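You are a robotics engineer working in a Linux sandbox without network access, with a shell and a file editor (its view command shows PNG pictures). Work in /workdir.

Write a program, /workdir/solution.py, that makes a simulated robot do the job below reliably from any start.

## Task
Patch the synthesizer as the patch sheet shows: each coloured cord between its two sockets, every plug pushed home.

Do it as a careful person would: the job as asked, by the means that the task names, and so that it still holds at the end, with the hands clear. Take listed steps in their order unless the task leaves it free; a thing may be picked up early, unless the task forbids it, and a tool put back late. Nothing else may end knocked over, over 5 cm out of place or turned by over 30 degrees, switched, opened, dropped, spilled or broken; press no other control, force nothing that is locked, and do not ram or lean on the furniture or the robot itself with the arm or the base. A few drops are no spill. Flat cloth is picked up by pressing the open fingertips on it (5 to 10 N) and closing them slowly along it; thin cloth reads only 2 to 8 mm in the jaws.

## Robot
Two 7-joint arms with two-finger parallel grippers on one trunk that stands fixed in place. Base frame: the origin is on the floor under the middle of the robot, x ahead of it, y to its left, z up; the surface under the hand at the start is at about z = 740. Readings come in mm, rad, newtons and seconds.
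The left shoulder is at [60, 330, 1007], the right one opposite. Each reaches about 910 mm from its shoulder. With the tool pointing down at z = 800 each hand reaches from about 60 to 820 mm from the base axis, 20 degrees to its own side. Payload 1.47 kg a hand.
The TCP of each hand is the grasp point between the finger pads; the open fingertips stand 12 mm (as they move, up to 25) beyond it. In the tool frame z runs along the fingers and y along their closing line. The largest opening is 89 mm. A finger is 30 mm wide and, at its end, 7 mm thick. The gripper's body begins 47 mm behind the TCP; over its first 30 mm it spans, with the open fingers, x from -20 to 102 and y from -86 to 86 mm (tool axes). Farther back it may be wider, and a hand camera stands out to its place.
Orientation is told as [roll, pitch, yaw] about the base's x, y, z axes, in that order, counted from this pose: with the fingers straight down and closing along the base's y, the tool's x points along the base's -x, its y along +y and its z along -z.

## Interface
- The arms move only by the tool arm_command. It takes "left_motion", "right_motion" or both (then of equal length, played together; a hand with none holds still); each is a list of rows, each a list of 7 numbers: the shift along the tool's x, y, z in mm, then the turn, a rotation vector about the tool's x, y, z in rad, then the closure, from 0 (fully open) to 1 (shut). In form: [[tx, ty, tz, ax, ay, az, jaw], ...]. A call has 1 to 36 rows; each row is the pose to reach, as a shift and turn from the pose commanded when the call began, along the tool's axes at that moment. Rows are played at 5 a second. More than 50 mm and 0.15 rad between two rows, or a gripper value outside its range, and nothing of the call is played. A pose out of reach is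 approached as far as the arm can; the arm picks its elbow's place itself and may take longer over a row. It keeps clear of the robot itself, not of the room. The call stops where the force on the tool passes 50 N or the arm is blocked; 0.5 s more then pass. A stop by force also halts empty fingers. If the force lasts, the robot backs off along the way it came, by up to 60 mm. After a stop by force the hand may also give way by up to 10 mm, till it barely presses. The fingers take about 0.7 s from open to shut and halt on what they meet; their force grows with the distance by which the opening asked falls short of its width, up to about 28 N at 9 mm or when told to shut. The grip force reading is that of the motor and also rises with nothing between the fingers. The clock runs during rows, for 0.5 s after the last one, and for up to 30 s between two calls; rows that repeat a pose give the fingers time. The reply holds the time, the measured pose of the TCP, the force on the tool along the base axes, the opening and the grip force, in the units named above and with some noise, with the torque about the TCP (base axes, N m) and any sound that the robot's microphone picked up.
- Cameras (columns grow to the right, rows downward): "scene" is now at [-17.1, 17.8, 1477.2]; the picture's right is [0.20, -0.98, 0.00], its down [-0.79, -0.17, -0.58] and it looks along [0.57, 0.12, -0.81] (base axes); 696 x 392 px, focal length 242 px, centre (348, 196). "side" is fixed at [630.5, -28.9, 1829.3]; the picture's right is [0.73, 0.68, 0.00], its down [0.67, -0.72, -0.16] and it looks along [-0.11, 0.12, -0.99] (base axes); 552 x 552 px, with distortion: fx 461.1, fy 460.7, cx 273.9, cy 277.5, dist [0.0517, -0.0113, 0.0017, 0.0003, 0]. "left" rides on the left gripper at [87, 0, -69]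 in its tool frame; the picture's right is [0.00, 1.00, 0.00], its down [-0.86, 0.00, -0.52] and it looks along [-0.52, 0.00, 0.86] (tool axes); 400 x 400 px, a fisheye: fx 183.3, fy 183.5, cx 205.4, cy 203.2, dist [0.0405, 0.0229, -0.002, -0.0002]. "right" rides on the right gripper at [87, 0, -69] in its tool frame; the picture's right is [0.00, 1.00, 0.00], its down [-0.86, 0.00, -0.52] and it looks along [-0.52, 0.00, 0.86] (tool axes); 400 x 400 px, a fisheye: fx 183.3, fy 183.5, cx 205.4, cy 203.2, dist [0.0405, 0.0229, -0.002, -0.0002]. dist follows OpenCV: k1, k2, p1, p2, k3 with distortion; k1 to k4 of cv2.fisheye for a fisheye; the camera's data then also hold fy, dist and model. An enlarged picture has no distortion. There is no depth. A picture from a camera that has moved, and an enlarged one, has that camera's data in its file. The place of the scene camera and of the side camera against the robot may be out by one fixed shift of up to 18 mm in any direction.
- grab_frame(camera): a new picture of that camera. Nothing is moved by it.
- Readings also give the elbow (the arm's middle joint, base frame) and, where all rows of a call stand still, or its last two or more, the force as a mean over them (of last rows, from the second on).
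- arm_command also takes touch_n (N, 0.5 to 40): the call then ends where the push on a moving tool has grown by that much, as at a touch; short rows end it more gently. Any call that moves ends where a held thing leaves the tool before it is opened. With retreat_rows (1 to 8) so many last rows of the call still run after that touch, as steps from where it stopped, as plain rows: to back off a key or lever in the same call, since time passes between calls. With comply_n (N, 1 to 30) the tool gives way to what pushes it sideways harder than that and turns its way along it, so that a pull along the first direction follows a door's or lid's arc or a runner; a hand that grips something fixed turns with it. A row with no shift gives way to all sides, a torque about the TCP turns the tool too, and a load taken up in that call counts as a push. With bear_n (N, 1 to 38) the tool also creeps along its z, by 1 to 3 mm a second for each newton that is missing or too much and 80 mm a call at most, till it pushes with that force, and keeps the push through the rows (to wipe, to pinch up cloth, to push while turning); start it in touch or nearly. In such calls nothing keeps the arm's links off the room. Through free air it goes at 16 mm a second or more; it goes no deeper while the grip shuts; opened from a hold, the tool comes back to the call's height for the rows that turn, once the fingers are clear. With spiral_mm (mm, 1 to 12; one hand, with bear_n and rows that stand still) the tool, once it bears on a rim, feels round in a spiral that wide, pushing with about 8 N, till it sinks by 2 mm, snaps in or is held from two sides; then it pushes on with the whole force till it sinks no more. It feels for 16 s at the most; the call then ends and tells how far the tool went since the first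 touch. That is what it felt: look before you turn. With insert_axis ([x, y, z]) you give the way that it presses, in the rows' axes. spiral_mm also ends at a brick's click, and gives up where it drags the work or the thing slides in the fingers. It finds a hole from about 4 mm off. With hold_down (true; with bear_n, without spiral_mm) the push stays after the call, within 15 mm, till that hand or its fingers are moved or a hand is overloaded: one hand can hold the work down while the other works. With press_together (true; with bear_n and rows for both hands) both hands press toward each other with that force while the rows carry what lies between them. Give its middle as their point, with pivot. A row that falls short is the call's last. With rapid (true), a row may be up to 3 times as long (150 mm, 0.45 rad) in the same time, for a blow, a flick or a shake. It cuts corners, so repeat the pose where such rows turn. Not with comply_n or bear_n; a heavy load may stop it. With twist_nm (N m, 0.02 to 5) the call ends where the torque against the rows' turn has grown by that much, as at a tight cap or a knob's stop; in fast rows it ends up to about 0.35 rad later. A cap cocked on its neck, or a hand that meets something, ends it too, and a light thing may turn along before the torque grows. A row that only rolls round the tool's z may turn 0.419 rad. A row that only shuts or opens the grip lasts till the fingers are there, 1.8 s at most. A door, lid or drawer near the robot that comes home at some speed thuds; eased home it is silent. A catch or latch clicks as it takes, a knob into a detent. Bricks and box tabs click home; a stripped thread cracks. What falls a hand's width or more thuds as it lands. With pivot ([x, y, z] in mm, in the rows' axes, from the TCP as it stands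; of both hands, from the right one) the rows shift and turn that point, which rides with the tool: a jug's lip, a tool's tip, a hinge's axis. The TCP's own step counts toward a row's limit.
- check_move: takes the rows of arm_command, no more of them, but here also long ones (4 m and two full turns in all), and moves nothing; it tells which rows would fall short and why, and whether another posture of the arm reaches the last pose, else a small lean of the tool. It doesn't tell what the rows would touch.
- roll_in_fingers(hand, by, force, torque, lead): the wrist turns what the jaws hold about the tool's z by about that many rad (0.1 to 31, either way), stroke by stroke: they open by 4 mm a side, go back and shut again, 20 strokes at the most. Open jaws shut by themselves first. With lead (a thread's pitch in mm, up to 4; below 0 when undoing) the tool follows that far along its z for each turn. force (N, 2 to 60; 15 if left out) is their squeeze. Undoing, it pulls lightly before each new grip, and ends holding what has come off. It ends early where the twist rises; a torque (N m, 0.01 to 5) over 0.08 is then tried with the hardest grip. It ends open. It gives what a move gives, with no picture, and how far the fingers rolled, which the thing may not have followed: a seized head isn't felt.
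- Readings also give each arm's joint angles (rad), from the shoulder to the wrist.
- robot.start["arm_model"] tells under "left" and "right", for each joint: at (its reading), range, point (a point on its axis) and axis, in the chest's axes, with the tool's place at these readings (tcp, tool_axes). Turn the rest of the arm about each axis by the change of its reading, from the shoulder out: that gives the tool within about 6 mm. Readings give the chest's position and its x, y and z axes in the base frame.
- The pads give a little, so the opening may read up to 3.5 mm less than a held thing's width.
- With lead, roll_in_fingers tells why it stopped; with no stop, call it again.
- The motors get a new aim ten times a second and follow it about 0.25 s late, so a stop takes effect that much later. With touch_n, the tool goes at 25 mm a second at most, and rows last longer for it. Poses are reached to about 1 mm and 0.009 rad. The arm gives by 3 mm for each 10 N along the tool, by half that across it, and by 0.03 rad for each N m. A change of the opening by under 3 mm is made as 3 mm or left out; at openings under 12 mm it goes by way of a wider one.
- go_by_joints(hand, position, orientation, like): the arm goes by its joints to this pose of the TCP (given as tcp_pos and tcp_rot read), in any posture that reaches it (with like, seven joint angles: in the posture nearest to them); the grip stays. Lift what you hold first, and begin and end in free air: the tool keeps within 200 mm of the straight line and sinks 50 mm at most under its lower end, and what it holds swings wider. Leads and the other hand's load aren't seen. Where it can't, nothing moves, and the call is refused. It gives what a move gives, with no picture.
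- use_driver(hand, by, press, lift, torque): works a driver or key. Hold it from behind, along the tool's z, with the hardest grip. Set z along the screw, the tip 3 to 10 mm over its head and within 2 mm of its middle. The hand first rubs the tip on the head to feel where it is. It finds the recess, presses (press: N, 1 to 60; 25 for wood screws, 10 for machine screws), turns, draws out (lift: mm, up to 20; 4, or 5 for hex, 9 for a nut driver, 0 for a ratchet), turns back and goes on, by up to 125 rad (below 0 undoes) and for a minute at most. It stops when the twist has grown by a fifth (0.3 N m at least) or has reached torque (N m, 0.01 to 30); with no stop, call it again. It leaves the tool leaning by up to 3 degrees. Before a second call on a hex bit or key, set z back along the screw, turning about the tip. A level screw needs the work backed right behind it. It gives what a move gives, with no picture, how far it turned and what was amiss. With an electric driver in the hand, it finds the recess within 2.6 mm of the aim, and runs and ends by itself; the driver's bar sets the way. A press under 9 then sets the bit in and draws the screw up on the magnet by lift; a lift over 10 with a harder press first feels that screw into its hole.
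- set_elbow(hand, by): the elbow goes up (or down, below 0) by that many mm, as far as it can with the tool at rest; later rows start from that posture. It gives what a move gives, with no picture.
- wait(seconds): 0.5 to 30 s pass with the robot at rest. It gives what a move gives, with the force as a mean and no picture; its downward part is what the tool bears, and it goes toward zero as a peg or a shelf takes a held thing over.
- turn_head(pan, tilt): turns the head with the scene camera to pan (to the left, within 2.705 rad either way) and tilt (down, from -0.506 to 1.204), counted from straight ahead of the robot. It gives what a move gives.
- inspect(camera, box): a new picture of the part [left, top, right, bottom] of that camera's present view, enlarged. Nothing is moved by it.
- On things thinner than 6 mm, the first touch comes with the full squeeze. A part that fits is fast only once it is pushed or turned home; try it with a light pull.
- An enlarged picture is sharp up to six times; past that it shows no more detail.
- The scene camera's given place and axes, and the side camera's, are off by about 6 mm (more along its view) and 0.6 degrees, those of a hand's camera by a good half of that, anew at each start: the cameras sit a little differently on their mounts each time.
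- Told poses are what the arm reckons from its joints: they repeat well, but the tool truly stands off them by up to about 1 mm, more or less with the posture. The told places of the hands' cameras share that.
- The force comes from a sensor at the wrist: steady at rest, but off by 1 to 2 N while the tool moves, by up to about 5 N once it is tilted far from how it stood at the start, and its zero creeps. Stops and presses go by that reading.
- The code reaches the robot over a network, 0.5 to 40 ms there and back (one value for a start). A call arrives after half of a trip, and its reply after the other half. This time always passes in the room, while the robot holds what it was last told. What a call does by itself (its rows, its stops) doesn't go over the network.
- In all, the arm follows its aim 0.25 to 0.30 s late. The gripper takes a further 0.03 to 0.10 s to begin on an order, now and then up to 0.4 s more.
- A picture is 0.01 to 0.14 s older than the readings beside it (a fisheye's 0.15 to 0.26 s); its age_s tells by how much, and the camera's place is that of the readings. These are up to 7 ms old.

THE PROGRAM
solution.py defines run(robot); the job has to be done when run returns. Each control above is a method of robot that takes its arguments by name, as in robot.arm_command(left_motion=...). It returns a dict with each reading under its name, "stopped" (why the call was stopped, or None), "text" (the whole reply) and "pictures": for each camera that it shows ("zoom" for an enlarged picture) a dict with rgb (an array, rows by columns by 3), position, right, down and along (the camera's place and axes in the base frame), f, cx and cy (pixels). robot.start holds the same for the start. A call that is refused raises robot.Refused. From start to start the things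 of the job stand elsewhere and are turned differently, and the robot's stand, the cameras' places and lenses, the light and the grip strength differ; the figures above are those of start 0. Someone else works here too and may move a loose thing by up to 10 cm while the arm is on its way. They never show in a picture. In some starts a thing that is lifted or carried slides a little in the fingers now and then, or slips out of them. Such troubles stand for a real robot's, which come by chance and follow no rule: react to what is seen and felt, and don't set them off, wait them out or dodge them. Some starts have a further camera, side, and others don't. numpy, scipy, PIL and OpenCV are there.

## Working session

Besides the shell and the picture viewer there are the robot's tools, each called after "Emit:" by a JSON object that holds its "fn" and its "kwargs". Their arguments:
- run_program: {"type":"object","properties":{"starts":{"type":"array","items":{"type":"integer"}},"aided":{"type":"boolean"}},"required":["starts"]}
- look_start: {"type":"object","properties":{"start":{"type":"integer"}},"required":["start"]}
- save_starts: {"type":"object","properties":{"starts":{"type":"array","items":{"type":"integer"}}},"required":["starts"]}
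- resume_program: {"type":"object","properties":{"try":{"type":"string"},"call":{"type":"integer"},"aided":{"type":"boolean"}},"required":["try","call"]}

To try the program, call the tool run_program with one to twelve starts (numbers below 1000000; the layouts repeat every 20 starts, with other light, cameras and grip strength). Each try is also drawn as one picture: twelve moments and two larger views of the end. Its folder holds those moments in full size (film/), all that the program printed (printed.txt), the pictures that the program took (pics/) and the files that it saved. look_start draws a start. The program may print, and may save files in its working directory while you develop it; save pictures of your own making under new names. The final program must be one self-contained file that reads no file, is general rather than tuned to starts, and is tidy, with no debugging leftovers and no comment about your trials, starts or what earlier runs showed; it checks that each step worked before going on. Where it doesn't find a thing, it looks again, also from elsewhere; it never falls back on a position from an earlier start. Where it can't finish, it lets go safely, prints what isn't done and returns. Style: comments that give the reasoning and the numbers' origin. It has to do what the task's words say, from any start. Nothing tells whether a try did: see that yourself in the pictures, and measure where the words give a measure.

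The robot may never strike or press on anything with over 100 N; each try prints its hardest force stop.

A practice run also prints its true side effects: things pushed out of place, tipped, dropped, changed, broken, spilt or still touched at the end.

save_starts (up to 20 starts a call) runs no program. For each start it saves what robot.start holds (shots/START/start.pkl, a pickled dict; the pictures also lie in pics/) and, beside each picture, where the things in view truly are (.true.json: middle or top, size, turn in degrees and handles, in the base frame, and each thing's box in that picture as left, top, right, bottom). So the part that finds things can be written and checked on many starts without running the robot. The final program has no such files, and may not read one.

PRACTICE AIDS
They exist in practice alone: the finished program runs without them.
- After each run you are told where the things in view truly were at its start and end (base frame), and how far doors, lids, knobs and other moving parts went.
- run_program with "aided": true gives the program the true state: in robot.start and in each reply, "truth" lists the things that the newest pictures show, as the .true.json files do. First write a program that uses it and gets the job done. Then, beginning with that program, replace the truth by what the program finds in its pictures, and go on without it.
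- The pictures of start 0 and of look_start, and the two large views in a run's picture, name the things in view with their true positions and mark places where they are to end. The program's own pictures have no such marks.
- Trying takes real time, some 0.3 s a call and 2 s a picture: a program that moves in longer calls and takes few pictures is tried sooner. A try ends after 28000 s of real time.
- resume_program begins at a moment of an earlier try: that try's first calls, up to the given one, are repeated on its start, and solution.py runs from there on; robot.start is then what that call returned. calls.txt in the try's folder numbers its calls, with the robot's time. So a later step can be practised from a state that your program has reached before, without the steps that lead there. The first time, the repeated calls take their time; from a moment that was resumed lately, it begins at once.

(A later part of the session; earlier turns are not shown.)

```bash
cd /workdir; cat src/70_task.py
```

```text
# ---------------------------------------------------------------------------------------------------- the job

MOST_STEPS = 32  # 14 plugs, and as many steps again for what goes wrong
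PIN_OPENING, BODY_OPENING = 20.0, 26.0
# A carried plug's cord may pull with 9 N: the reading drifts by 5 as the hand tilts, and 18 drag the synthesizer.
TUG = 9


class Patcher:
    """Looks, plans and plugs, one plug at a time, each time from what is seen anew."""

    def __init__(self, robot):
        self.body = Body(robot)
        self.room = self.planner = self.face = None
        self.patch = {}
        self.failures = collections.Counter()  # colour: its failed steps since one of its plugs last went home
        self.misses = []  # the places where a pinch has failed
        self.load = None  # the hand that holds a plug, its colour and its pose in the tool's axes
        self.loose = {}  # socket: the colour of a plug that may stand there without being home

    def log(self, *words):  # DBG
        log(self.body, *words)  # DBG
    def truth(self, colour, near):  # DBG
        things = [t for t in self.body.reading.get("truth") or [] if t["name"] == colour + " patch plug"]  # DBG
        t = min(things, key=lambda t: np.linalg.norm(t["centre"] - near), default=None)  # DBG
        return t and ("TRUE-est", np.round(t["centre"] - near, 1).tolist(), t["yaw"], t["tilt"])  # DBG

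    # ------------------------------------------------------------------------------------------------ looking

    def park(self, hand):
        body, goal = self.body, parking(self.body.arms[hand], hand)
        if np.abs(body.joints(hand) - goal).max() > 0.3:
            body.swing(hand, goal)

    def survey(self):
        """Find the synthesizer, calibrate the cameras on its sockets, and read the sheet."""
        if self.room: return  # DBG
        body = self.body
        for hand in HANDS:
            self.park(hand)
        for pan, (x, y, half) in itertools.product((0.0, 0.4, -0.4), ((620, -40, 220), (560, 0, 380))):
            body.turn_head(pan, 0.9)
            middle = np.array([x, y + 600 * pan, PANEL_Z])
            view = body.look("scene", corners(middle, half, 1.3 * half), 0)
            panel = find_panel(view, middle, half, 1.3 * half)
            if panel:
                break
        else:
            raise Trouble("the synthesizer was not found")
        view = body.look("scene", corners(panel.middle, 120, 170), 10)
        panel = find_panel(view, panel.middle, 110, 160) or panel
        self.face = print_map(view, face_grid(panel, 0, 2.0))
        sights = [("scene", view, rings_in(view, panel))]
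        for hand in HANDS:
            sights += self.calibration_sights(hand, panel)
        panel, body.fix = fit_panel(sights, panel, {"scene": (12, 0.01), "left": (4, 0.006), "right": (4, 0.006)})
        self.log("panel", panel.middle, panel.yaw, [len(s[2]) for s in sights], {k: v.round(3).tolist() for k, v in body.fix.items()})  # DBG
        table = find_table(body.look("scene", corners(np.array([700, 0, TABLE_Z]), 550, 1000), 0), panel)
        for behind, aside, half in ((260, 0, 330), (260, 0, 480), (260, 300, 330), (260, -300, 330), (450, 0, 400)):
            near = (panel.middle + behind * heading(0.0) + aside * heading(np.pi / 2)) * [1, 1, 0] + TABLE_Z * UP
            found = read_sheet(body.look("scene", [*corners(near, 60, half), near + [200, 0, 300]], 0), near)
            if found:
                break
        else:
            raise Trouble("the patch sheet could not be read")
        sheet, self.patch = found
        self.log("sheet", sheet.foot, sheet.yaw, behind, aside, half, self.patch)  # DBG
        self.room = Room(panel, sheet, table)
        self.planner = Planner(body.arms, self.room)

    def overlook(self, hand, target, height):
        """Take a hand to three poses over a target, turned by 1 rad each; it leans outward for the reach."""
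        body, arm = self.body, self.body.arms[hand]
        out = azimuth(target - arm.shoulder)
        lean = np.interp(span(target - arm.shoulder), (500, 800), (0.15, 0.55))
        frames = turn(-lean * heading(out + np.pi / 2)) @ axes(-UP, heading(out + np.array([1.0, -1.0, 0.0])))
        poses = Pose(target, frames).shifted(-height * UP)
        body.swing(hand, arm.posture(poses[0])[0])
        for i in range(3):
            body.glide(hand, poses[i], twist=0.3, settle=2)
            yield

    def calibration_sights(self, hand, panel):
        """Two views of the sockets with the hand turned between them: that tells its camera's offsets from the
        panel's."""
        sights = []
        for _ in self.overlook(hand, panel.socket(2, 2.5 - SIDE[hand]), 160):
            view = self.body.look(hand, panel.sockets(), 40)
            seen, match = track_panel(view, panel, self.face, 120, 0.3)
            rings = rings_in(view, seen) if match > 0.12 else {}
            if len(rings) >= 6:
                sights.append((hand, view, rings))
            if len(sights) == 2:
                break
        self.park(hand)
        return sights

    def locate_panel(self, reach=120):
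        """Follow the synthesizer if it has moved by up to reach. Gives the picture, or None if it is not seen. Only
        the head's camera sees enough of the face to tell one column from the next. The face matches by 0.5 or more,
        an arm in the way leaves half of that, and anything else reaches 0.1."""
        room = self.room
        view = self.body.look("scene", corners(room.panel.middle, reach + 50, reach + 130), 0)
        seen, match = track_panel(view, room.panel, self.face, reach, 0.4)
        moved = np.abs(seen.sockets() - room.panel.sockets()).max()
        self.log("track", match, moved)  # DBG
        if match < 0.22:
            return None
        if moved > 9:  # the tracking itself is good to 6 mm at the outer sockets
            room.panel = seen
        self.refine_panel("scene", view)
        return view

    def refine_panel(self, camera, view):
        rings = rings_in(view, self.room.panel)
        if len(rings) >= 5:
            self.room.panel = fit_panel([(camera, view, rings)], self.room.panel, {})[0]

    def scan(self, colours, tiles, camera="scene"):
        """The plugs of these colours that a camera sees on some tiles of the table."""
        room, found = self.room, []
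        litter = {colour: [np.empty((0, 2))] for colour in colours}
        for x, y, half_x, half_y in tiles:
            grid = level_grid(np.array([x, y, TABLE_Z + BODY_R]), half_x, half_y)
            view = self.body.look(camera, corners(grid.mean((0, 1)), half_x, half_y), 30)
            coarse = grid[::4, ::4]
            hidden = room.panel.hides(view, coarse, 5) | room.sheet.hides(view, coarse, 15)
            clear = (inside(room.table, coarse) > 5) & ~hidden
            allowed = np.kron(clear, np.ones((4, 4), bool))[:grid.shape[0], :grid.shape[1]]
            for colour in colours:
                found += plugs_in(view, colour, grid, allowed)
                litter[colour].append(coarse[clear & (view.sample(colour_map(view, colour), coarse) > 0.5)][:, :2])
        room.litter.update({colour: np.vstack(spots) for colour, spots in litter.items()})
        plugs = []
        for plug in sorted(found, key=lambda p: -p.score):
            same = [other for other in plugs if other.colour == plug.colour]
            if len(same) < 2 and all(np.linalg.norm(other.at(-10) - plug.at(-10)) > 12 for other in same):
                plugs.append(plug)
        self.log("scan", " ".join("%s(%.0f,%.0f,%.0f|%.2f)" % (p.colour[0], *p.middle[:2], np.degrees(azimuth(p.axis)), p.score) for p in plugs))  # DBG
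        return plugs

    def search(self, colours):
        """Look for plugs with the hands' cameras, which also see behind the case and under the parked arms."""
        body = self.body
        for hand, (ahead, aside) in itertools.product(HANDS, ((-200, 130), (-120, 450), (160, 420), (200, 130))):
            spot = self.room.panel.middle + [ahead, SIDE[hand] * aside, 0]
            inward = heading(azimuth(body.arms[hand].shoulder - spot))
            pose = self.planner.raised(hand, Pose(spot + 60 * inward, axes(-UP, inward)), 1020.0)
            self.park(OTHER[hand])
            body.swing(hand, body.arms[hand].posture(pose)[0])
            body.rest()
            plan = self.choose(self.scan(colours, [(*spot[:2], 170, 190)], hand))
            if plan:
                self.park(OTHER[plan.picker])
                return plan
        return None

    def deserted(self, socket):
        """Whether a socket is empty as seen from above, from three sides. The fingertips stay over the loops."""
        place, colour = self.room.panel.socket(*socket), self.room.plugged[socket]
        hand = min(HANDS, key=lambda hand: self.planner.reach(hand, place))
        empty = all(vacant(self.body.look(hand, place, 50), colour, place) for _ in self.overlook(hand, place, 200))
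        self.park(hand)
        self.log("deserted", colour, socket, empty)  # DBG
        return empty

    def review(self):
        """Look at the synthesizer: follow it if it has moved, and strike off any plug that has left its socket.
        From the head, one plug can hide another altogether, so a hand takes a second look."""
        room = self.room
        view = self.locate_panel() or self.locate_panel(300)
        if not view:
            raise Trouble("the synthesizer is no longer seen")
        room.plugged.update(self.loose)
        for socket, colour in list(room.plugged.items()):
            if vacant(view, colour, room.panel.socket(*socket)) and self.deserted(socket):
                print(f"The {colour} plug is not in its socket.")
                self.log("LEFT", colour, socket)  # DBG
                self.loose.pop(socket, None)
                del room.plugged[socket]

    # ------------------------------------------------------------------------------------------------ choosing

    def open_sockets(self, colour):
        return [socket for socket in self.patch[colour] if socket not in self.room.plugged]

    def unfinished(self):
        return [colour for colour in self.patch if self.open_sockets(colour) or colour in self.loose.values()]

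    def fast_socket(self, colour):
        """The socket in which the cord already sits with one end, if any."""
        return next((socket for socket in self.patch[colour] if socket in self.room.plugged), None)

    def awkwardness(self, plug):
        """Cords on or beside a pin may get pinched with it, and what has failed may fail again."""
        beside = plug.at([12, 25, 38])[:, None] + np.multiply.outer([-14, 0, 14], np.cross(plug.axis, UP))
        return (np.mean(worse(self.room.free(beside, plug.colour), 12, -8)) + 4 * self.failures[plug.colour]
                + 8 * sum(span(plug.middle - miss) < 20 for miss in self.misses)
                + worse(self.room.panel.outside(plug.at(PINCH)), 80, -40) + 10 * max(0, 0.75 - plug.score))

    def plan_for(self, plug, former=None):
        """The best way to bring this plug to a socket, or else nearer to that; None if there is none. A picker that
        is already there by a former plan stays as it is, unless that is much worse."""
        room, planner = self.room, self.planner
        fast, sockets = self.fast_socket(plug.colour), self.open_sockets(plug.colour)
        planner.whim = 3.0 * min(self.failures[plug.colour], 3)
        picks = [pick for hand in HANDS if planner.reach(hand, plug.at(PINCH)) < 800
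                 for pick in planner.picks(hand, plug, bool(fast))]
        for pick in picks:
            pick.cost += 8 * bool(former and (pick.picker, pick.facing) != (former.picker, former.facing))
        options = []
        for socket in sockets if picks else ():
            if fast:
                way, cost = azimuth(room.panel.socket(*fast) - room.panel.socket(*socket)), 0
            else:
                way, cost = planner.landing(socket, next(s for s in sockets if s != socket), plug.colour)
            for pick in picks:
                reach = planner.reach(OTHER[pick.picker], room.panel.socket(*socket))
                if reach < 800:
                    options.append((pick.cost + cost + worse(reach, 660, 850), cost, pick, socket, way))
        # What the cord's second plug costs stays the same wherever the cord lies now.
        plans, later = [], min((option[1] for option in options), default=0) + planner.whim
        for _, cost, pick, socket, way in sorted(options, key=lambda option: option[0]):
            plan = planner.transfer(pick, plug, socket, room.anchor(fast) if fast else None, way)
            if plan:
                plan.cost += cost
                plans.append(plan)
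                if plan.cost < later + 8:
                    return plan
        if all(plan.cost > later + DETOUR for plan in plans):
            way = planner.landing(fast, sockets[0], plug.colour)[0] if fast else None
            for pick in picks:
                path, cost = planner.laying(pick.picker, pick.lift[-1], pick.lifted, pinched(pick.grasp, plug, 0.0),
                                            plug.colour, fast, way)
                if cost < NO_WAY:
                    plans.append(Plan(**{**vars(pick), "cost": pick.cost + cost + later + DETOUR}, plug=plug,
                                      socket=None, roll=0.0, lay=path))
        return min(plans, key=lambda plan: plan.cost, default=None)

    def choose(self, plugs):
        """The plan for the plug that had best come next, or None. Standing plugs bar the way to the rows behind them,
        and a cord lies over the sockets between its ends; so the back rows come first, and then the short cords."""

        def rank(plug):
            first, second = self.patch[plug.colour]
            length = span(self.room.panel.socket(*first) - self.room.panel.socket(*second))
            return 25 * max(first[0], second[0]) + length / 10 + self.awkwardness(plug)

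        plans = []
        for plug in sorted(plugs, key=rank):
            if len(plans) == 4 or any(plan.cost < rank(plug) + 10 for plan in plans):
                break
            plan = self.plan_for(plug)
            if plan:
                plan.cost += rank(plug)
                plans.append(plan)
        return min(plans, key=lambda plan: plan.cost, default=None)

    # ------------------------------------------------------------------------------------------------ handling

    def examine(self, plan):
        """The plan's plug as the picker's camera sees it from two sides."""
        body, hand, plug = self.body, plan.picker, plan.plug
        if body.pose(hand).stride(plan.grasp, 150, 0.6) > 1:
            body.swing(hand, plan.above)
        views = []
        for pose in viewpoints(plan.grasp, plan.facing):
            body.move(hand, pose, opening=PIN_OPENING, settle=2)
            views.append(body.look(hand, plug.at([TAIL - 20, TIP]), 35))
        grid = level_grid(plug.at(-10), 40, 40)
< truncated lines 271-478 >
...hand).place - top.place)[2] + GRIP_LENGTH)  # DBG
        if not behind or abs(body.width(hand) - 2 * BODY_R) > 1.5 or self.depth() > 35:
            self.draw(-25, zero)
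            raise Trouble(f"the {colour} plug does not sit straight in the jaws")
        return False

    def draw(self, depth, zero):
        """Draw the held plug back to that depth. One that does not come is not to be carried anywhere."""
        for _ in range(20):
            if self.depth() <= depth:
                return
            self.nudge(-4, zero)
        colour, self.load = self.load[1], None
        raise Trouble(f"the {colour} plug does not come out")

    def over(self, place, height, yaw):
        """The tool's pose that holds the plug's tip so high over a place."""
        return upright(place, height, yaw) @ self.load[2].inverse()

    def about(self, place, height, yaw):
        """The same where a few mm do not matter, and where the plan has not made sure of the arm's reach."""
        return self.body.unstretched(self.load[0], self.over(place, height, yaw))

    def sight(self, plan, aside):
        """Come down to the plan's socket, by way of a place beside it, and tell where the camera sees it."""
        body, room, hand = self.body, self.room, self.load[0]
        self.holding(BODY_R)
        self.locate_panel()
        self.refine_panel(hand, body.look(hand, room.panel.socket(*plan.socket), 90))
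        place = room.panel.socket(*plan.socket)
        body.move(hand, self.about(place + aside, -self.depth(), plan.yaw), self.about(place + aside, 14, plan.yaw),
                  self.over(place, 14, plan.yaw), step=15, settle=2)
        view = body.look(hand, [place, place + 50 * UP], 16)
        ring = ring_centre(view, place, 7)
        self.log("ring", ring if ring is None else (view.on_plane(ring, place) - place) @ body.pose(hand).axes)  # DBG
        return place if ring is None else view.on_plane(ring, place)

    def brush(self, place, yaw, aside):
        """Push cords away from a socket with the held plug's pin: across it from a place aside, then in strokes from
        its middle outward. They stay bent the way they are pushed. 20 mm keep clear of the knobs and the next plugs."""
        body, hand = self.body, self.load[0]
        middle = self.over(place, 2.5, yaw)
        body.move(hand, self.about(place + aside, 14, yaw), step=10)
        body.glide(hand, self.about(place + aside, 2.5, yaw), step=4, touch_n=3)
        for way in heading(azimuth(-aside) + np.arange(8) * 3 * np.pi / 4):
            body.glide(hand, self.about(place + 20 * way, 2.5, yaw), step=5, touch_n=2.5)
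            self.log("brush", np.degrees(wrap(azimuth(way) - yaw)), body.reading["stopped"], span(body.pose(hand).place - middle.place))  # DBG
            body.move(hand, middle, step=10)
        body.move(hand, self.over(place, 14, yaw), step=6, settle=2)  # DBG
        body.look(hand, [place, place + 50 * UP], 35)  # DBG

    def seat(self, socket, place, yaw):
        """Feel the held plug into the socket, which is seen at place, push it home and let go. If that fails it is
        drawn out again. Whatever breaks this off may leave it standing there."""
        body, (hand, colour, _) = self.body, self.load
        self.loose[socket], clear = colour, 7
        # The jaws centre the plug along y, so most of the error that is left lies along x.
        for x, y in ((0, 0), (-3.5, 0), (3.5, 0), (0, 3), (0, -3), (-7, 0), (7, 0)):
            aim = place + x * heading(yaw) + y * heading(yaw + np.pi / 2)
            body.move(hand, self.over(aim, clear, yaw), step=6, settle=2)
            if not x and not y: self.log("aligned", body.force(hand), self.truth(self.load[1], (body.pose(hand) @ self.load[2]).place))  # DBG
            zero = body.force(hand)
            body.glide(hand, self.over(aim, -10, yaw), step=2, touch_n=3)
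            self.log("feel", x, y, body.reading["stopped"], self.depth(), body.force(hand))  # DBG
            if self.press(zero, 22) or (self.depth() > 12 and self.shove(zero)):
                self.log("in", self.depth(), body.force(hand), self.truth(self.load[1], place + 5 * UP))  # DBG
                self.room.plugged[socket] = self.loose.pop(socket)
                self.let_go(hand)
                return True
            stuck = self.depth()
            # A tip that stops short of 12 mm may in truth stand on the panel, the plug having slid in the jaws.
            clear = 3 - (stuck if stuck <= 12 else 0)
            self.draw(-clear, zero)
            if stuck > 12:
                break
        self.holding(BODY_R)
        del self.loose[socket]
        return False

    def insert(self, plan):
        """Carry the plug to its socket and push it home. What keeps a plug out is a cord that gets under its
        shoulder. That is brushed away; should it have been hooked on the way, or lie on the wrong side of the pin,
        the plug is also lifted clear and comes down again from one side after the other."""
        body, room, (hand, colour, held) = self.body, self.room, self.load
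        place = room.panel.socket(*plan.socket)
        vias = [via @ held.inverse() for via in plan.vias]
        if body.glide(hand, *vias, self.over(place, plan.height, plan.yaw), step=15, touch_n=7):
            body.look("scene", body.pose(hand).place, 150)  # DBG
            body.move(hand, self.over(place, 60, plan.yaw), step=15, touch_n=7)
        body.rest()
        self.log("hover", body.width(hand), body.force(hand), body.joints(hand))  # DBG
        for attempt, (x, y) in enumerate(((0, 0), (0, 0), (0, 0), (16, 0), (-16, 0), (0, 16), (0, -16))):
            if attempt > 1:
                # Lifted over 60 mm, a cord's first plug drags the other one toward the case; that is a last resort.
                height = plan.top if attempt > 3 else max(plan.height, 60)
                body.glide(hand, self.about(place, height, plan.yaw), step=10, touch_n=5)
                body.rest()
            aside = x * heading(plan.yaw) + y * heading(plan.yaw + np.pi / 2)
            if attempt != 1:
                place = self.sight(plan, aside)
            if attempt:
                self.brush(place, plan.yaw, aside)
            if self.seat(plan.socket, place, plan.yaw):
                return
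            self.log("AGAIN")  # DBG
        body.glide(hand, self.about(place, max(plan.height, 60), plan.yaw), *vias[::-1], step=15, touch_n=7)
        raise Trouble(f"the {colour} plug did not go home")

    def unplug(self, socket):
        """Take out a plug that is not home, or whose partner cannot be got at, and lay it on the table. Another cord
        may lie over it and stop the fingers, or get between the jaws; the next try then comes from another side."""
        body, room, planner, colour = self.body, self.room, self.planner, self.room.plugged[socket]
        self.log("UNPLUG", colour, socket, self.loose)  # DBG
        planner.whim = 3.0 * min(self.failures[colour], 3)
        self.failures[colour] += 1
        hand, yaw, lean = planner.extraction(socket)
        held = grip_pose(lean).inverse()

        def over(height):
            return upright(room.panel.socket(*socket), height, yaw) @ held.inverse()

        body.swing(hand, body.arms[hand].posture(planner.raised(hand, over(120), 990.0))[0])
        body.move(hand, over(60), opening=40, settle=2)
        self.refine_panel(hand, body.look(hand, room.panel.socket(*socket), 90))
        body.move(hand, over(25), step=15)
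        body.grip(hand, BODY_OPENING)
        # A plug that is not home stands 4 to 15 mm higher.
        body.move(hand, over(BODY_FRONT - TIP + 6 * (socket in self.loose)), step=5, settle=2, touch_n=10)
        zero = body.force(hand)
        width = body.grip(hand, 0)
        self.log("regrip", width, body.force(hand))  # DBG
        if width < 2 * BODY_R - 1.5:
            if self.loose.pop(socket, None):  # then it was only its cord that showed there
                del room.plugged[socket]
            raise Trouble(f"the fingers found no {colour} plug standing")
        self.load, self.loose[socket] = (hand, colour, held), room.plugged.pop(socket)
        self.draw(-9, zero)
        self.holding(BODY_R)
        del self.loose[socket]
        path = [over(60)] if self.fast_socket(colour) else [over(60), planner.raised(hand, over(60), DANGLE_Z)]
        if body.glide(hand, *path, step=10, touch_n=6):
            body.move(hand, over(60), step=15)
            self.seat(socket, room.panel.socket(*socket), yaw)
            raise Trouble(f"the {colour} plug is held back by a cord")
        self.put_down()

    def lay(self, *path):
        """Lay the held plug down at the end of the path, or let it go where its cord comes taut."""
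        body, hand = self.body, self.load[0]
        if not body.glide(hand, *path[:-1], step=15, touch_n=TUG):
            body.glide(hand, path[-1], step=5, touch_n=4)
        self.let_go(hand)

    def put_down(self):
        """Lay the held plug where it can be picked up again."""
        body, (hand, colour, held) = self.body, self.load
        fast = self.fast_socket(colour)
        way = self.planner.landing(fast, self.open_sockets(colour)[0], colour)[0] if fast else None
        self.lay(*self.planner.laying(hand, body.pose(hand), body.joints(hand), held, colour, fast, way)[0])

    def rise(self, hand, *path):
        """Take a hand along a path out of the cords. A loop can catch on the ledge behind a finger; 5 N may then pull
        a plug out and 20 N lift the synthesizer. So the hand stops at 4 N, gives slack, steps aside and goes on."""
        body, start = self.body, self.body.pose(hand)
        zero = body.force(hand)  # DBG
        for attempt in range(14):
            stopped = body.glide(hand, *path, step=10, touch_n=4 + attempt // 2)
            if not stopped or "fell short" in stopped:
                return
            pose = body.pose(hand)
            pull = body.force(hand) - zero  # DBG
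            self.log("SNAG", attempt, pose.place, pull, pull @ pose.axes)  # DBG
            body.look("scene", pose.place - 30 * UP, 130)  # DBG
            body.look(hand, pose.point([0, 0, -10]), 100)  # DBG
            # A plug's own cord leaves the hand on the side away from the camera, so that side is left first.
            way = heading(azimuth(pose.x) + np.pi * (attempt % 2) + 0.8 * (attempt // 2))
            slack = pose + min(25.0, max(0.0, pose.place[2] - min(start.place[2], 870))) * -UP
            body.glide(hand, slack, step=10)
            body.glide(hand, body.unstretched(hand, slack + (45 + 5 * attempt) * way), step=10, touch_n=4)
            path = body.pose(hand) + (path[-1].place - body.pose(hand).place) * UP, path[-1]
        raise Trouble(f"the {hand} hand is caught in a cord")

    def let_go(self, hand):
        """Open, go straight off whatever the hand is at, then up and away."""
        body = self.body
        if self.load and self.load[0] == hand:
            self.load = None
        if body.opening[hand] < PIN_OPENING:
            body.grip(hand, BODY_OPENING)
        if np.abs(body.joints(hand) - parking(body.arms[hand], hand)).max() > 0.3:
            clear = body.pose(hand).shifted(-60 * UP)
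            self.rise(hand, clear, self.planner.raised(hand, clear, max(990.0, clear.place[2])))
            self.park(hand)

    def recover(self):
        """After a trouble: the empty hands go away, and a plug that is still held is laid on the table."""
        body = self.body
        if self.load and not 3 < body.width(self.load[0]) < PIN_OPENING - 1:
            self.load = None
        for _ in range(3):
            try:
                for hand in sorted(HANDS, key=lambda hand: body.pose(hand).z[2]):
                    if not self.load or hand != self.load[0]:
                        self.let_go(hand)
                if self.load:
                    self.put_down()
                return
            except Trouble as trouble:
                print("While clearing the hands:", trouble)
        for hand in HANDS:
            body.grip(hand, BODY_OPENING)
        raise Trouble("the hands could not be cleared, and have opened where they are")

    def step(self, colours):
        """Bring one plug to its socket, or nearer to that. A cord that is begun is finished first."""
        room = self.room
        loose = next((socket for socket, colour in self.loose.items() if colour in colours), None)
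        if loose:
            self.unplug(loose)
            return
        begun = next((colour for colour in colours if self.fast_socket(colour)), None)
        if begun:
            x, y, _ = room.panel.socket(*self.fast_socket(begun))
            plan = self.failures[begun] < 3 and self.choose(self.scan([begun], [(x - 50, y, 240, 280)]))
            if not plan:
                self.unplug(self.fast_socket(begun))
                return
        else:
            x, y, _ = room.panel.middle
            tiles = [(x + dx, y + dy, 170, 250) for dx in (-170, 130) for dy in (-460, 0, 460) if dx < 0 or dy]
            plan = self.choose(self.scan(colours, tiles)) or self.search(colours)
            if not plan:
                self.failures.update(3 * colours)
                raise Trouble("no plug was seen within reach")
        colour = plan.plug.colour
        self.failures[colour] += 1
        self.misses.append(plan.plug.middle)
        plan = self.close_in(plan)
        self.pick(plan)
        if plan.socket:
            self.hand_over(plan)
            self.insert(plan)
            self.failures[colour] = 0
            del room.litter[colour]
        else:
            self.lift(plan)
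            self.lay(*plan.lay)
        self.misses.pop()

    def report(self):
        if self.unfinished() or not self.patch:
            print("Not patched:", ", ".join(self.unfinished()) or "any cord")
        else:
            print(f"All {len(self.patch)} cords are patched.")

    def work(self):
        """Each step begins with a look at what has been done, and so does the end. A cord is given up after eight
        failed steps, which is time enough to take it out again and lay it elsewhere twice."""
        self.survey()
        for steps_left in range(MOST_STEPS, -1, -1):
            self.keep()  # DBG
            try:
                self.review()
                colours = [colour for colour in self.unfinished() if self.failures[colour] < 8]
                if not colours or not steps_left:
                    return
                self.step(colours)
            except Trouble as trouble:
                print("Trying again:", trouble)
                self.log("TROUBLE", str(trouble))  # DBG
                self.body.look("scene", self.room.panel.middle + -100 * heading(0.0), 400)  # DBG
                self.recover()


def run(robot):
    patcher = Patcher(robot)
    try:
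        patcher.work()
    except Trouble as trouble:
        print("Giving up:", trouble)
    patcher.report()
```

```bash
cd /workdir; sed -n 268,490p src/70_task.py
```

```text
            body.move(hand, pose, opening=PIN_OPENING, settle=2)
            views.append(body.look(hand, plug.at([TAIL - 20, TIP]), 35))
        grid = level_grid(plug.at(-10), 40, 40)
        near = [seen for view in views for seen in plugs_in(view, plug.colour, grid, True)]
        if not near:
            raise Trouble(f"the {plug.colour} plug is no longer where it lay")
        plug = min(near, key=lambda seen: np.linalg.norm(seen.at(-10) - plug.at(-10)) - 20 * cord_side(views[0], seen))
        across = unit(np.cross(UP, plug.axis))
        plug = fit_plug(views, plug, [2 * plug.axis, 2 * across, 5 * UP], [0.06 * across, 0.2 * UP])
        self.log("examine", plug.middle, plug.axis, plug.score, "moved", plug.middle - plan.plug.middle, self.truth(plug.colour, plug.middle))  # DBG
        if plug.score < 0.55:
            raise Trouble(f"the {plug.colour} plug is not seen clearly")
        return plug

    def close_in(self, plan):
        """Bring the picker over the plug, and plan anew from what it sees there."""
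        for _ in range(3):
            self.log("PLAN", plan.plug.colour, plan.socket, plan.picker, "c%.1f f%d" % (plan.cost, plan.facing))  # DBG
            former, plan = plan, self.plan_for(self.examine(plan), plan)
            if not plan:
                raise Trouble(f"the {former.plug.colour} plug lies where no hand can take it")
            if plan.picker != former.picker:
                self.let_go(former.picker)
            elif plan.grasp.stride(former.grasp, 25, 0.6) < 1:
                self.log("plan", plan.socket, "c%.1f" % plan.cost, plan.grasp.z, *((plan.meeting.place, np.degrees(azimuth(plan.meeting.z)), plan.roll, plan.lean, np.degrees(wrap(plan.yaw)), plan.height, 'tw', np.degrees(plan.twist)) if plan.socket else ()))  # DBG
                return plan
        raise Trouble(f"the {plan.plug.colour} plug is seen differently each time")

    def holding(self, radius):
        """Check by the jaws' width that they hold the plug's part of that radius; the pads give by up to 1 mm."""
        hand, colour, _ = self.load
        width = self.body.width(hand)
        if not 2 * radius - 1.5 < width < 2 * radius + 1:
            raise Trouble(f"the {hand} hand holds {width:.1f} mm, not the {colour} plug's {2 * radius:.1f}")

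    def rake(self, plan):
        """Push a cord that lies across a plug's pin away past its tip. The fingers come down astride its body."""
        body, hand, way = self.body, plan.picker, heading(azimuth(plan.plug.axis))
        start = plan.grasp + -35 * way
        body.move(hand, plan.grasp + 25 * UP, start + 25 * UP, opening=BODY_OPENING, step=20, settle=1)
        body.glide(hand, start + -2 * UP, step=4, touch_n=3)
        self.log("rake", body.pose(hand).place - start.place)  # DBG
        body.glide(hand, body.unstretched(hand, body.pose(hand) + 60 * way), step=5, touch_n=5)
        body.move(hand, body.pose(hand) + 25 * UP, opening=PIN_OPENING, step=20)
        body.look(hand, plan.plug.at([TAIL, TIP + 40]), 40)  # DBG

    def pick(self, plan):
        """Pinch the plug's pin. The fingers feel for the table, since the arm knows its height only to 1 or 2 mm. If
        they stop higher, one may stand on a pin or cord: they try again a little to either side, and once more after
        raking. What is still only a few mm high then is the table itself."""
        body, hand, plug = self.body, plan.picker, plan.plug
        for attempt, (aside, high) in enumerate(((0, 2), (5, 2), (-5, 2), (0, 5))):
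            if attempt == 3:
                self.rake(plan)
            grasp = plan.grasp.shifted([0, aside, 0])
            body.move(hand, body.pose(hand).shifted(-abs(aside) * UP), grasp.shifted(-20 * UP), step=20, settle=1)
            body.glide(hand, grasp + -2 * UP, step=4, touch_n=3)
            self.log("down", body.reading["stopped"], body.pose(hand).place - grasp.place, body.force(hand))  # DBG
            if body.pose(hand).place[2] < grasp.place[2] + high:
                break
        else:
            raise Trouble(f"the fingers met something beside the {plug.colour} plug")
        body.grip(hand, 0)
        self.log("pinch", body.width(hand), body.force(hand))  # DBG
        self.load = hand, plug.colour, pinched(body.pose(hand), plug, plan.roll)
        try:
            self.holding(PIN_R)
        except Trouble:
            self.let_go(hand)
            raise

    def lift(self, plan, *path):
        """Lift the pinched plug and go on along the path. If its cord holds it back, it is put down again."""
        body, (hand, colour, _) = self.body, self.load
        if body.glide(hand, *plan.lift, *path, step=15, touch_n=TUG):
            corner = None if self.fast_socket(colour) else self.room.corner_over(colour)
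            if body.width(hand) > PIN_R and corner is None:
                self.lay(plan.grasp + 45 * UP, plan.grasp)
            elif body.width(hand) > PIN_R:
                self.tighten(plan.grasp, heading(azimuth(plan.grasp.place - corner)))
                self.step_over(corner)
            raise Trouble(f"the {colour} plug could not be carried off")
        self.holding(PIN_R)

    def tighten(self, grasp, way):
        """Draw the held plug that way over the table until its cord is taut, and lay it down there."""
        body, hand = self.body, self.load[0]
        body.glide(hand, grasp + (45 * UP + 30 * way), step=15, touch_n=TUG)
        body.glide(hand, grasp + (15 * UP + 220 * way), step=10, touch_n=5)
        self.log("taut", body.pose(hand).place, body.force(hand))  # DBG
        self.lay(body.pose(hand), grasp + (body.pose(hand).place - grasp.place) * [1, 1, 0])

    def step_over(self, corner):
        """Free a cord that lies taut round the foot under a corner of the case. Both hands lift that edge by 18 mm
        and set it down up to 50 mm farther in, beyond the cord. Then they slide the case back to its place, and the
        foot pushes the cord out. The edge weighs 20 N and the fingers slide at half their push, so 28 N will do."""
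        body, room, panel = self.body, self.room, self.room.panel
        ahead = (corner - panel.middle) @ panel.back
        inward = -np.sign(ahead) * panel.back
        for hand in HANDS:
            # The fingers' narrow side comes down 12 mm from the cheek, and ends 20 mm over the table.
            outward = SIDE[hand] * panel.left
            place = panel.middle + ahead * panel.back + 22 * inward + (CASE[2] + 27) * outward
            pose = Pose(place + (FINGER_LENGTH - 30) * UP, axes(-UP, outward))
            postures, cost = self.planner.follow(hand, [self.planner.raised(hand, pose, 990.0), pose + 100 * UP, pose])
            self.log("cheek", hand, pose.place, cost, room.leeway())  # DBG
            if cost > NO_WAY:
                raise Trouble(f"the {hand} hand does not reach the side of the case")
            body.swing(hand, postures[0])
            body.move(hand, pose + 100 * UP, opening=0, settle=1)
            body.move(hand, pose, step=10, touch_n=5)
            body.glide(hand, pose + -20 * outward, step=3, touch_n=3)
        body.look("scene", corner, 150)  # DBG
        start = body.between()
        beyond = start + (min(50, room.leeway() - 6) if ahead < 0 else 50) * inward
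        for goal in (start, start + 18 * UP, beyond + 18 * UP, beyond, start + room.home - panel.middle):
            body.carry(goal, 28 * panel.left)
            body.look("scene", corner, 100)  # DBG
        body.carry(body.between(), 0)
        for hand in HANDS:
            body.move(hand, body.pose(hand) + 15 * SIDE[hand] * panel.left, step=5, settle=1)

    def hand_over(self, plan):
        """Offer the plug, and take it by the body with the other hand."""
        body, (picker, colour, held) = self.body, self.load
        setter = OTHER[picker]
        self.lift(plan, plan.meeting @ held.inverse())
        self.log("offered", body.width(picker), body.force(picker), body.joints(picker))  # DBG
        body.swing(setter, plan.wait)
        pose = body.pose(picker) @ held
        body.move(setter, *approach(pose, plan.lean)[:2], opening=40, step=25, settle=2)
        view = body.look(setter, pose.point(np.outer([TAIL, TIP], UP)), 22)
        # The picker's jaws leave the plug free only in their own plane, which this camera faces.
        free = np.cross(body.pose(picker).y, pose.z)
        seen = fit_plug([view], Plug(colour, pose.place, pose.z), [3 * free, 4 * pose.z], [0.1 * free])
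        self.log("offer seen", (seen.middle - pose.place) @ pose.axes, seen.axis @ pose.axes, seen.score, self.truth(colour, seen.middle))  # DBG
        if seen.score < 0.45:
            raise Trouble(f"the {colour} plug is not seen in the {picker} hand")
        pose = Pose(seen.middle, axes(seen.axis, pose.x))
        body.move(setter, *approach(pose, plan.lean)[2:], step=12, settle=1)
        width = body.grip(setter, 0)
        self.log("grip", width, body.force(setter), body.force(picker))  # DBG
        if not 2 * BODY_R - 1.5 < width < 2 * BODY_R + 1:
            raise Trouble(f"the fingers closed to {width:.1f} mm, which is not the {colour} plug's body")
        held = body.pose(setter).inverse() @ pose
        self.load = setter, colour, Pose(held.place * [1, 0, 1], axes(held.z * [1, 0, 1], held.x * [1, 0, 1]))
        body.grip(picker, BODY_OPENING)
        body.move(picker, *withdrawal(body.pose(picker)))
        self.park(picker)

    def depth(self):
        """How far the held plug's tip is under the panel's face."""
        hand, _, held = self.load
        return PANEL_Z - (self.body.pose(hand) @ held).point(TIP * UP)[2]

    def nudge(self, down, zero):
        """A short step along the socket that also gives way to the side force, which counts from zero. An arm that
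        pushes bends outward with half that force, and the wedged pin then needs 30 N instead of 10."""
        body, hand = self.body, self.load[0]
        aside = YIELD * (body.force(hand) - zero) * [1, 1, 0]
        body.glide(hand, body.pose(hand) + (aside - down * UP), step=5, settle=2)
        self.log("  nudge", down, self.depth(), body.force(hand) - zero)  # DBG

    def press(self, zero, most):
        """Press the held plug down with up to most N till it has snapped and sinks no more; False if it sticks. On
        the rim, 8 N let its round tip slide in from 3 mm off. It goes hardest at 20 mm and is home at 30. A cord under
        its shoulder stops it at 26; from 29 N on that cord is squashed till the plug snaps, but then springs back.
        So the push stays under that, and a snap that comes within 6 mm of such a push does not count."""
        body, hand = self.body, self.load[0]
        stalls, snapped, forced = 0, False, 0.0
        while stalls < 3.5 and self.depth() < 38:
            before, push = self.depth(), (body.force(hand) - zero)[2]
            forced = before if push > 26 and not snapped else forced
            lack = min(most, 8 if before < 8 else 20 if snapped else 24 if before > 24 else most) - push
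            self.nudge(np.clip(0.6 * lack, 0, 4), zero)
            stalls = 0 if self.depth() > before + 0.4 else stalls + (2 if snapped else 1 if lack < 4 else 0.3)
            snapped = snapped or "snap" in body.reading["text"]
        deepest = self.depth()
        for _ in range(5):
            push = (body.force(hand) - zero)[2]
            if push > 5:
                self.nudge(-min(0.5 * push, 7), zero)
        return snapped and self.depth() > max(deepest - 1, forced + 6)

    def shove(self, zero):
        """Press a plug that sticks half way by the back of its body, with the jaws shut round the strain relief:
        that gives it 38 N, where the grip on the body slides at 25. If it still sticks, take its body again."""
        body, (hand, colour, held) = self.body, self.load
        stuck = body.pose(hand)
        # The fingertips go 7 mm behind the body, and farther where it has slid in them and is still in their way.
        for rise in (7, 14, 21):
            body.release(hand, PIN_OPENING)
            body.move(hand, stuck + (GRIP_LENGTH + rise) * UP, step=10, settle=1)
            if body.grip(hand, 10) < 2 * BODY_R - 1.5:
                break
        body.glide(hand, stuck + 12 * UP, step=3, touch_n=3)
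        behind = PIN_R < body.grip(hand, 0) < 2 * BODY_R - 1.5
        # Now they stand on the body's back, which tells anew how deep the plug is.
        held = body.pose(hand).inverse() @ stuck @ held
        held = held.shifted((FINGER_LENGTH - held.point(BODY_BACK * UP)[2]) / held.z[2] * UP)
        self.load = hand, colour, held
        self.log("shove", body.width(hand), self.depth(), (body.pose(hand).place - stuck.place)[2], body.force(hand))  # DBG
        if behind and self.press(zero, 38):
            return True
        top = body.pose(hand)
        body.move(hand, top + 6 * UP, opening=PIN_OPENING, settle=5)
        body.look(hand, self.room.panel.middle * UP + stuck.place * [1, 1, 0], 50)  # DBG
        body.glide(hand, top + 2 * UP, top + -GRIP_LENGTH * UP, step=5, settle=1, touch_n=10)
        body.grip(hand, 0)
        self.load = hand, colour, body.pose(hand).inverse() @ top @ held
        self.log("regrip", body.width(hand), (body.pose(hand).place - top.place)[2] + GRIP_LENGTH)  # DBG
        if not behind or abs(body.width(hand) - 2 * BODY_R) > 1.5 or self.depth() > 35:
            self.draw(-25, zero)
            raise Trouble(f"the {colour} plug does not sit straight in the jaws")
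        return False

    def draw(self, depth, zero):
        """Draw the held plug back to that depth. One that does not come is not to be carried anywhere."""
        for _ in range(20):
            if self.depth() <= depth:
                return
            self.nudge(-4, zero)
        colour, self.load = self.load[1], None
```

```bash
cd /workdir; cat src/55_body.py; cat dev/dbg.py; cat dev/t41.py; ls runs | tail -20
```

```text
# ---------------------------------------------------------------------------------------------------- the robot

TOOL_AT_ZERO = np.diag([-1.0, 1.0, -1.0])  # the tool's axes at roll = pitch = yaw = 0
FULL_OPENING = 89.0
YIELD = 0.35  # mm a newton: an arm gives by about 0.7, and half of that keeps a correction from swinging
LENS = Pose([87, 0, -69], axes([-0.516, 0, 0.857], np.array([0, 1, 0])))  # a hand's camera, from the description


def log(body, *words):  # DBG
    print("%6.1f" % body.reading["t"], *[np.round(w, 2) if isinstance(w, (float, np.ndarray)) else w[:17] if isinstance(w, str) and w.startswith("stopped") else w for w in words], file=open("log.txt", "a"), flush=True)  # DBG
class Body:
    """The robot's controls in terms of poses."""

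    def __init__(self, robot):
        self.robot, self.reading = robot, robot.start
        chest = np.array(robot.start["chest position"])
        self.arms = {hand: Arm(robot.start["arm_model"][hand], chest) for hand in HANDS}
        self.opening = {hand: FULL_OPENING for hand in HANDS}
        self.lenses = {name: robot.start["pictures"][name] for name in ("scene", *HANDS)}
        self.fix = {name: np.zeros(6) for name in self.lenses}

    def pose(self, hand):
        return Pose(self.reading[hand + "_tcp_pos"],
                    Rotation.from_euler("xyz", self.reading[hand + "_tcp_rot"]).as_matrix() @ TOOL_AT_ZERO)

    def joints(self, hand):
        return np.array(self.reading[hand + "_joint angles"])

    def width(self, hand):
        return self.reading[hand + "_gripper_width"]

    def force(self, hand):
        return np.array(self.reading[hand + "_contact_force"])

    def unstretched(self, hand, pose):
        """A pose near the present one, drawn in as far as keeps the elbow 0.32 rad, or 8 mm of reach, from straight.
        Nearer to that it may flip over, and the arm then jams on its way back."""
        arm, now = self.arms[hand], self.joints(hand)
        poses = pose + np.outer(np.arange(0, 60, 2), heading(azimuth(arm.shoulder - pose.place)))
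        q, miss = arm.solve(arm.forward(now)[0] @ self.pose(hand).inverse() @ poses, np.tile(now, (30, 1)), 10, 0)
        if np.argmax((q[:, 3] > 0.72) & (miss < 0.003)): log(self, "drawn in", 2 * np.argmax((q[:, 3] > 0.72) & (miss < 0.003)))  # DBG
        return poses[np.argmax((q[:, 3] > 0.72) & (miss < 0.003))]

    def rest(self, seconds=0.5):
        self.reading = self.robot.wait(seconds=seconds)

    def rows(self, hand, poses):
        """A row for each pose. Rows count from the pose last commanded, which is the measured one only in free air;
        giving poses as offsets from the measured one keeps whatever push there is."""
        offsets = [self.pose(hand).inverse() @ pose for pose in poses]
        closure = 1 - self.opening[hand] / FULL_OPENING
        return {hand + "_motion": [[*at.place.tolist(), *rotvec(at.axes).tolist(), closure] for at in offsets]}

    def command(self, **arguments):
        try:
            self.reading = self.robot.arm_command(**arguments)
        except self.robot.Refused as refusal:
            raise Trouble(f"a move was refused ({refusal})") from refusal
        if "heard" in self.reading["text"]: log(self, "   note", re.findall("heard.*", self.reading["text"]))  # DBG
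        return self.reading["stopped"]

    def play(self, hand, poses, **options):
        return self.command(**self.rows(hand, poses), **options)

    def between(self):
        return (self.pose("left").place + self.pose("right").place) / 2

    def carry(self, goal, squeeze):
        """Take the point between the hands to goal in steps of 3 mm, while they hold something between them: the
        left one bears the force squeeze, the right one its opposite, and they share the rest evenly. They move only
        with a good hold, and go no lower once the thing rests."""
        for _ in range(40):
            left, right = (self.force(hand) for hand in HANDS)
            way, excess = goal - self.between(), (left - right) / 2 - squeeze
            way[2] = max(way[2], YIELD * (left + right)[2])
            log(self, "carry", way, left, right, self.reading["stopped"] and " " + self.reading["stopped"])  # DBG
            if np.linalg.norm(way) < 2 and np.linalg.norm(excess) < 3:
                return
            shift, give = limit(way, 3) * (np.linalg.norm(excess) < 10), limit(YIELD * excess, 4)
            self.command(**self.rows("left", 3 * [self.pose("left") + (shift + give)]),
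                         **self.rows("right", 3 * [self.pose("right") + (shift - give)]))

    def glide(self, hand, *poses, step=40.0, twist=0.12, opening=None, settle=0, **options):
        """Go through the poses in straight lines, easing in and out. Returns why it was stopped, if it was."""
        if opening is not None:
            self.opening[hand] = float(opening)
        path = [self.pose(hand), *poses]
        ends = np.cumsum([0] + [max(a.stride(b, step, twist), 1e-6) for a, b in zip(path, path[1:])])
        count = int(np.ceil(ends[-1] + (1 if ends[-1] > 2 else 0)))
        pace = np.ones(count)
        pace[[0, -1]] = 0.5
        rows = []
        for at in ends[-1] * np.cumsum(pace) / pace.sum():
            leg = min(int(np.searchsorted(ends, at)), len(poses)) - 1
            rows.append(path[leg].toward(path[leg + 1], (at - ends[leg]) / (ends[leg + 1] - ends[leg])))
        rows += rows[-1:] * settle
        # The rows of one call turn by less than half a turn, so that their rotation vectors never wrap.
        for part in np.array_split(np.arange(len(rows)), -(-len(rows) // min(36, int(2.9 / twist)))):
            stopped = self.play(hand, [rows[i] for i in part], **options)
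            if stopped or self.pose(hand).stride(rows[part[-1]], 12, 0.08) > 1:
                self.log_stop(hand, stopped, rows[part[-1]], options)  # DBG
                return stopped or "it fell short"
        return None
    def log_stop(self, hand, stopped, goal, options):  # DBG
        if not stopped or options.get("touch_n", 0) != 3: log(self, "stop", hand, options.get("touch_n"), self.pose(hand).place, self.pose(hand).place - goal.place, self.force(hand), " " + str(stopped)[11:80], *([] if stopped else [self.joints(hand)]))  # DBG

    def move(self, hand, *poses, **options):
        """A glide that has to arrive."""
        stopped = self.glide(hand, *poses, **options)
        if stopped:
            raise Trouble(f"the {hand} hand did not get where it was sent ({stopped[:70]})")

    def grip(self, hand, opening):
        self.opening[hand] = float(opening)
        self.play(hand, [self.pose(hand)])
        return self.width(hand)

    def release(self, hand, opening):
        """Open, and wait till the arm has sprung to the pose that it was told."""
        self.grip(hand, opening)
        self.rest()

    def swing(self, hand, q):
        """Go by the joints to a posture."""
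        tool = self.arms[hand].forward(q)[0]
        angles = Rotation.from_matrix(tool.axes @ TOOL_AT_ZERO).as_euler("xyz")
        try:
            self.reading = self.robot.go_by_joints(hand=hand, position=tool.place.tolist(),
                                                   orientation=angles.tolist(), like=q.tolist())
        except self.robot.Refused as refusal:
            raise Trouble(f"the {hand} arm found no way ({refusal})") from refusal
        if self.reading["stopped"]:
            raise Trouble(f"the {hand} arm was stopped ({self.reading['stopped']})")

    def turn_head(self, pan, tilt):
        self.reading = self.robot.turn_head(pan=pan, tilt=tilt)
        self.lenses["scene"] = self.robot.grab_frame(camera="scene")["pictures"]["scene"]

    def camera(self, name):
        """A camera's pose before calibration. A hand's is reckoned from the tool's pose, so that what it sees is
        placed exactly relative to the tool; the place that the pictures tell strays by 0.7 mm from that."""
        if name == "scene":
            lens = self.lenses[name]
            return Pose(lens["position"], np.column_stack([lens["right"], lens["down"], lens["along"]]))
        return self.pose(name) @ LENS

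    def look(self, name, points, margin):
        """An enlarged picture that holds the points with margin mm around them."""
        lens, camera = self.lenses[name], self.camera(name)
        local = camera.inverse().point(np.atleast_2d(points))
        if name == "scene":
            flat, depth = local[:, :2] / local[:, 2:], local[:, 2:]
        else:  # a fisheye: the distance from the picture's centre goes with the angle
            aside = np.linalg.norm(local[:, :2], axis=1, keepdims=True) + 1e-6
            angle = np.arctan2(aside, local[:, 2:])
            flat = local[:, :2] / aside * angle * (1 + lens["dist"][0] * angle ** 2 + lens["dist"][1] * angle ** 4)
            depth = np.linalg.norm(local, axis=1, keepdims=True)
        pixels, room = [lens["cx"], lens["cy"]] + lens["f"] * flat, lens["f"] * margin / depth
        size = np.array(lens["rgb"].shape[1::-1])
        box = [*np.clip((pixels - room).min(0), 0, size - 20), *np.clip((pixels + room).max(0), 20, size)]
        picture = self.robot.inspect(camera=name, box=[float(b) for b in box])["pictures"]["zoom"]
        return View(picture, camera.place, camera.axes).fixed(self.fix[name])




# ---- development only: state snapshots so that a try can be resumed at any step
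import pickle, os
class Counted:
    def __init__(self, robot, n):
        self.r, self.n, self.start, self.Refused = robot, n, robot.start, robot.Refused
    def __getattr__(self, name):
        def call(**k):
            self.n += 1
            return getattr(self.r, name)(**k)
        return call
def _keep(self):
    robot, self.body.robot = self.body.robot, None
    reading, self.body.reading = self.body.reading, None
    pickle.dump(self, open("state_%d.pkl" % robot.n, "wb"))
    self.body.robot, self.body.reading = robot, reading
    self.log("---- call", robot.n)
Patcher.keep = _keep
class _Unpickler(pickle.Unpickler):
    def find_class(self, module, name):
        return globals()[name] if name in ("Patcher", "Body", "Arm", "Pose", "Room", "Panel", "Sheet", "Planner", "Plug") else super().find_class(module, name)
class _Pickler(pickle.Pickler):
    pass
def restore(robot, path):
    p = _Unpickler(open(path, "rb")).load()
    p.body.robot, p.body.reading = Counted(robot, int(path.split("_")[-1][:-4])), robot.start
    return p
import sys, types
_m = sys.modules.setdefault("patchsol", types.ModuleType("patchsol"))
for _c in (Patcher, Body, Arm, Pose, Room, Panel, Sheet, Planner, Plug):
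    _c.__module__ = "patchsol"; setattr(_m, _c.__name__, _c)
RESUME = None
def run(robot):
    p = restore(robot, RESUME) if RESUME else Patcher(Counted(robot, 0))
    try:
        p.work()
    except Trouble as trouble:
        print("Giving up:", trouble)
    if p.room: p.body.look("scene", corners(p.room.panel.middle, 150, 200), 20)
    p.report()
import glob,re,sys,numpy as np
rows=[]
for d in sorted(sum([glob.glob('/workdir/runs/%s_*/log.txt'%r) for r in sys.argv[1:]],[])):
    L=open(d).read().split('\n')
    for i,l in enumerate(L):
        if re.match(r'\s*[\d.]+ in ',l):
            j=i-1; seq=[]
            while 'nudge' in L[j] or 'note' in L[j] or ' stop ' in L[j] or 'pull' in L[j]:
                if 'nudge' in L[j]:
                    w=L[j].split(); f=re.findall(r'\[([^\]]*)\]',L[j])[0].split()
                    seq.append((float(w[3]),float(f[2]),float(w[2])))
                elif 'snap' in L[j]: seq.append('S')
                j-=1
            seq=seq[::-1]
            if 'S' not in seq: print('nosnap',d,l); continue
            k=seq.index('S'); pre=seq[:k]; post=[s for s in seq[k+1:] if s!='S']
            deepest=max(s[0] for s in post)
            g=lambda F:deepest-max([s[0] for s in pre if s[1]>F],default=0)
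            rows.append((g(19),g(17),deepest-pre[-1][0],deepest-post[-1][0],d.split('/')[-2],l.split()[0],L[j].split()[1],' '.join('S' if s=='S' else '%.1f/%.0f'%s[:2] for s in seq[max(0,k-6):])))
print(len(rows))
for r in sorted(rows)[:32]: print('%.1f %.1f %.1f back %.1f'%r[:4],*r[4:])
print('back',np.percentile([r[3] for r in rows],[50,90,99,100]))
043_start68
043_start69
043_start78
043_start99
044_start67
044_start69
045_start80
045_start81
045_start82
045_start83
045_start84
045_start85
045_start86
045_start87
045_start88
045_start89
045_start90
045_start91
046_start88
047_start88
```

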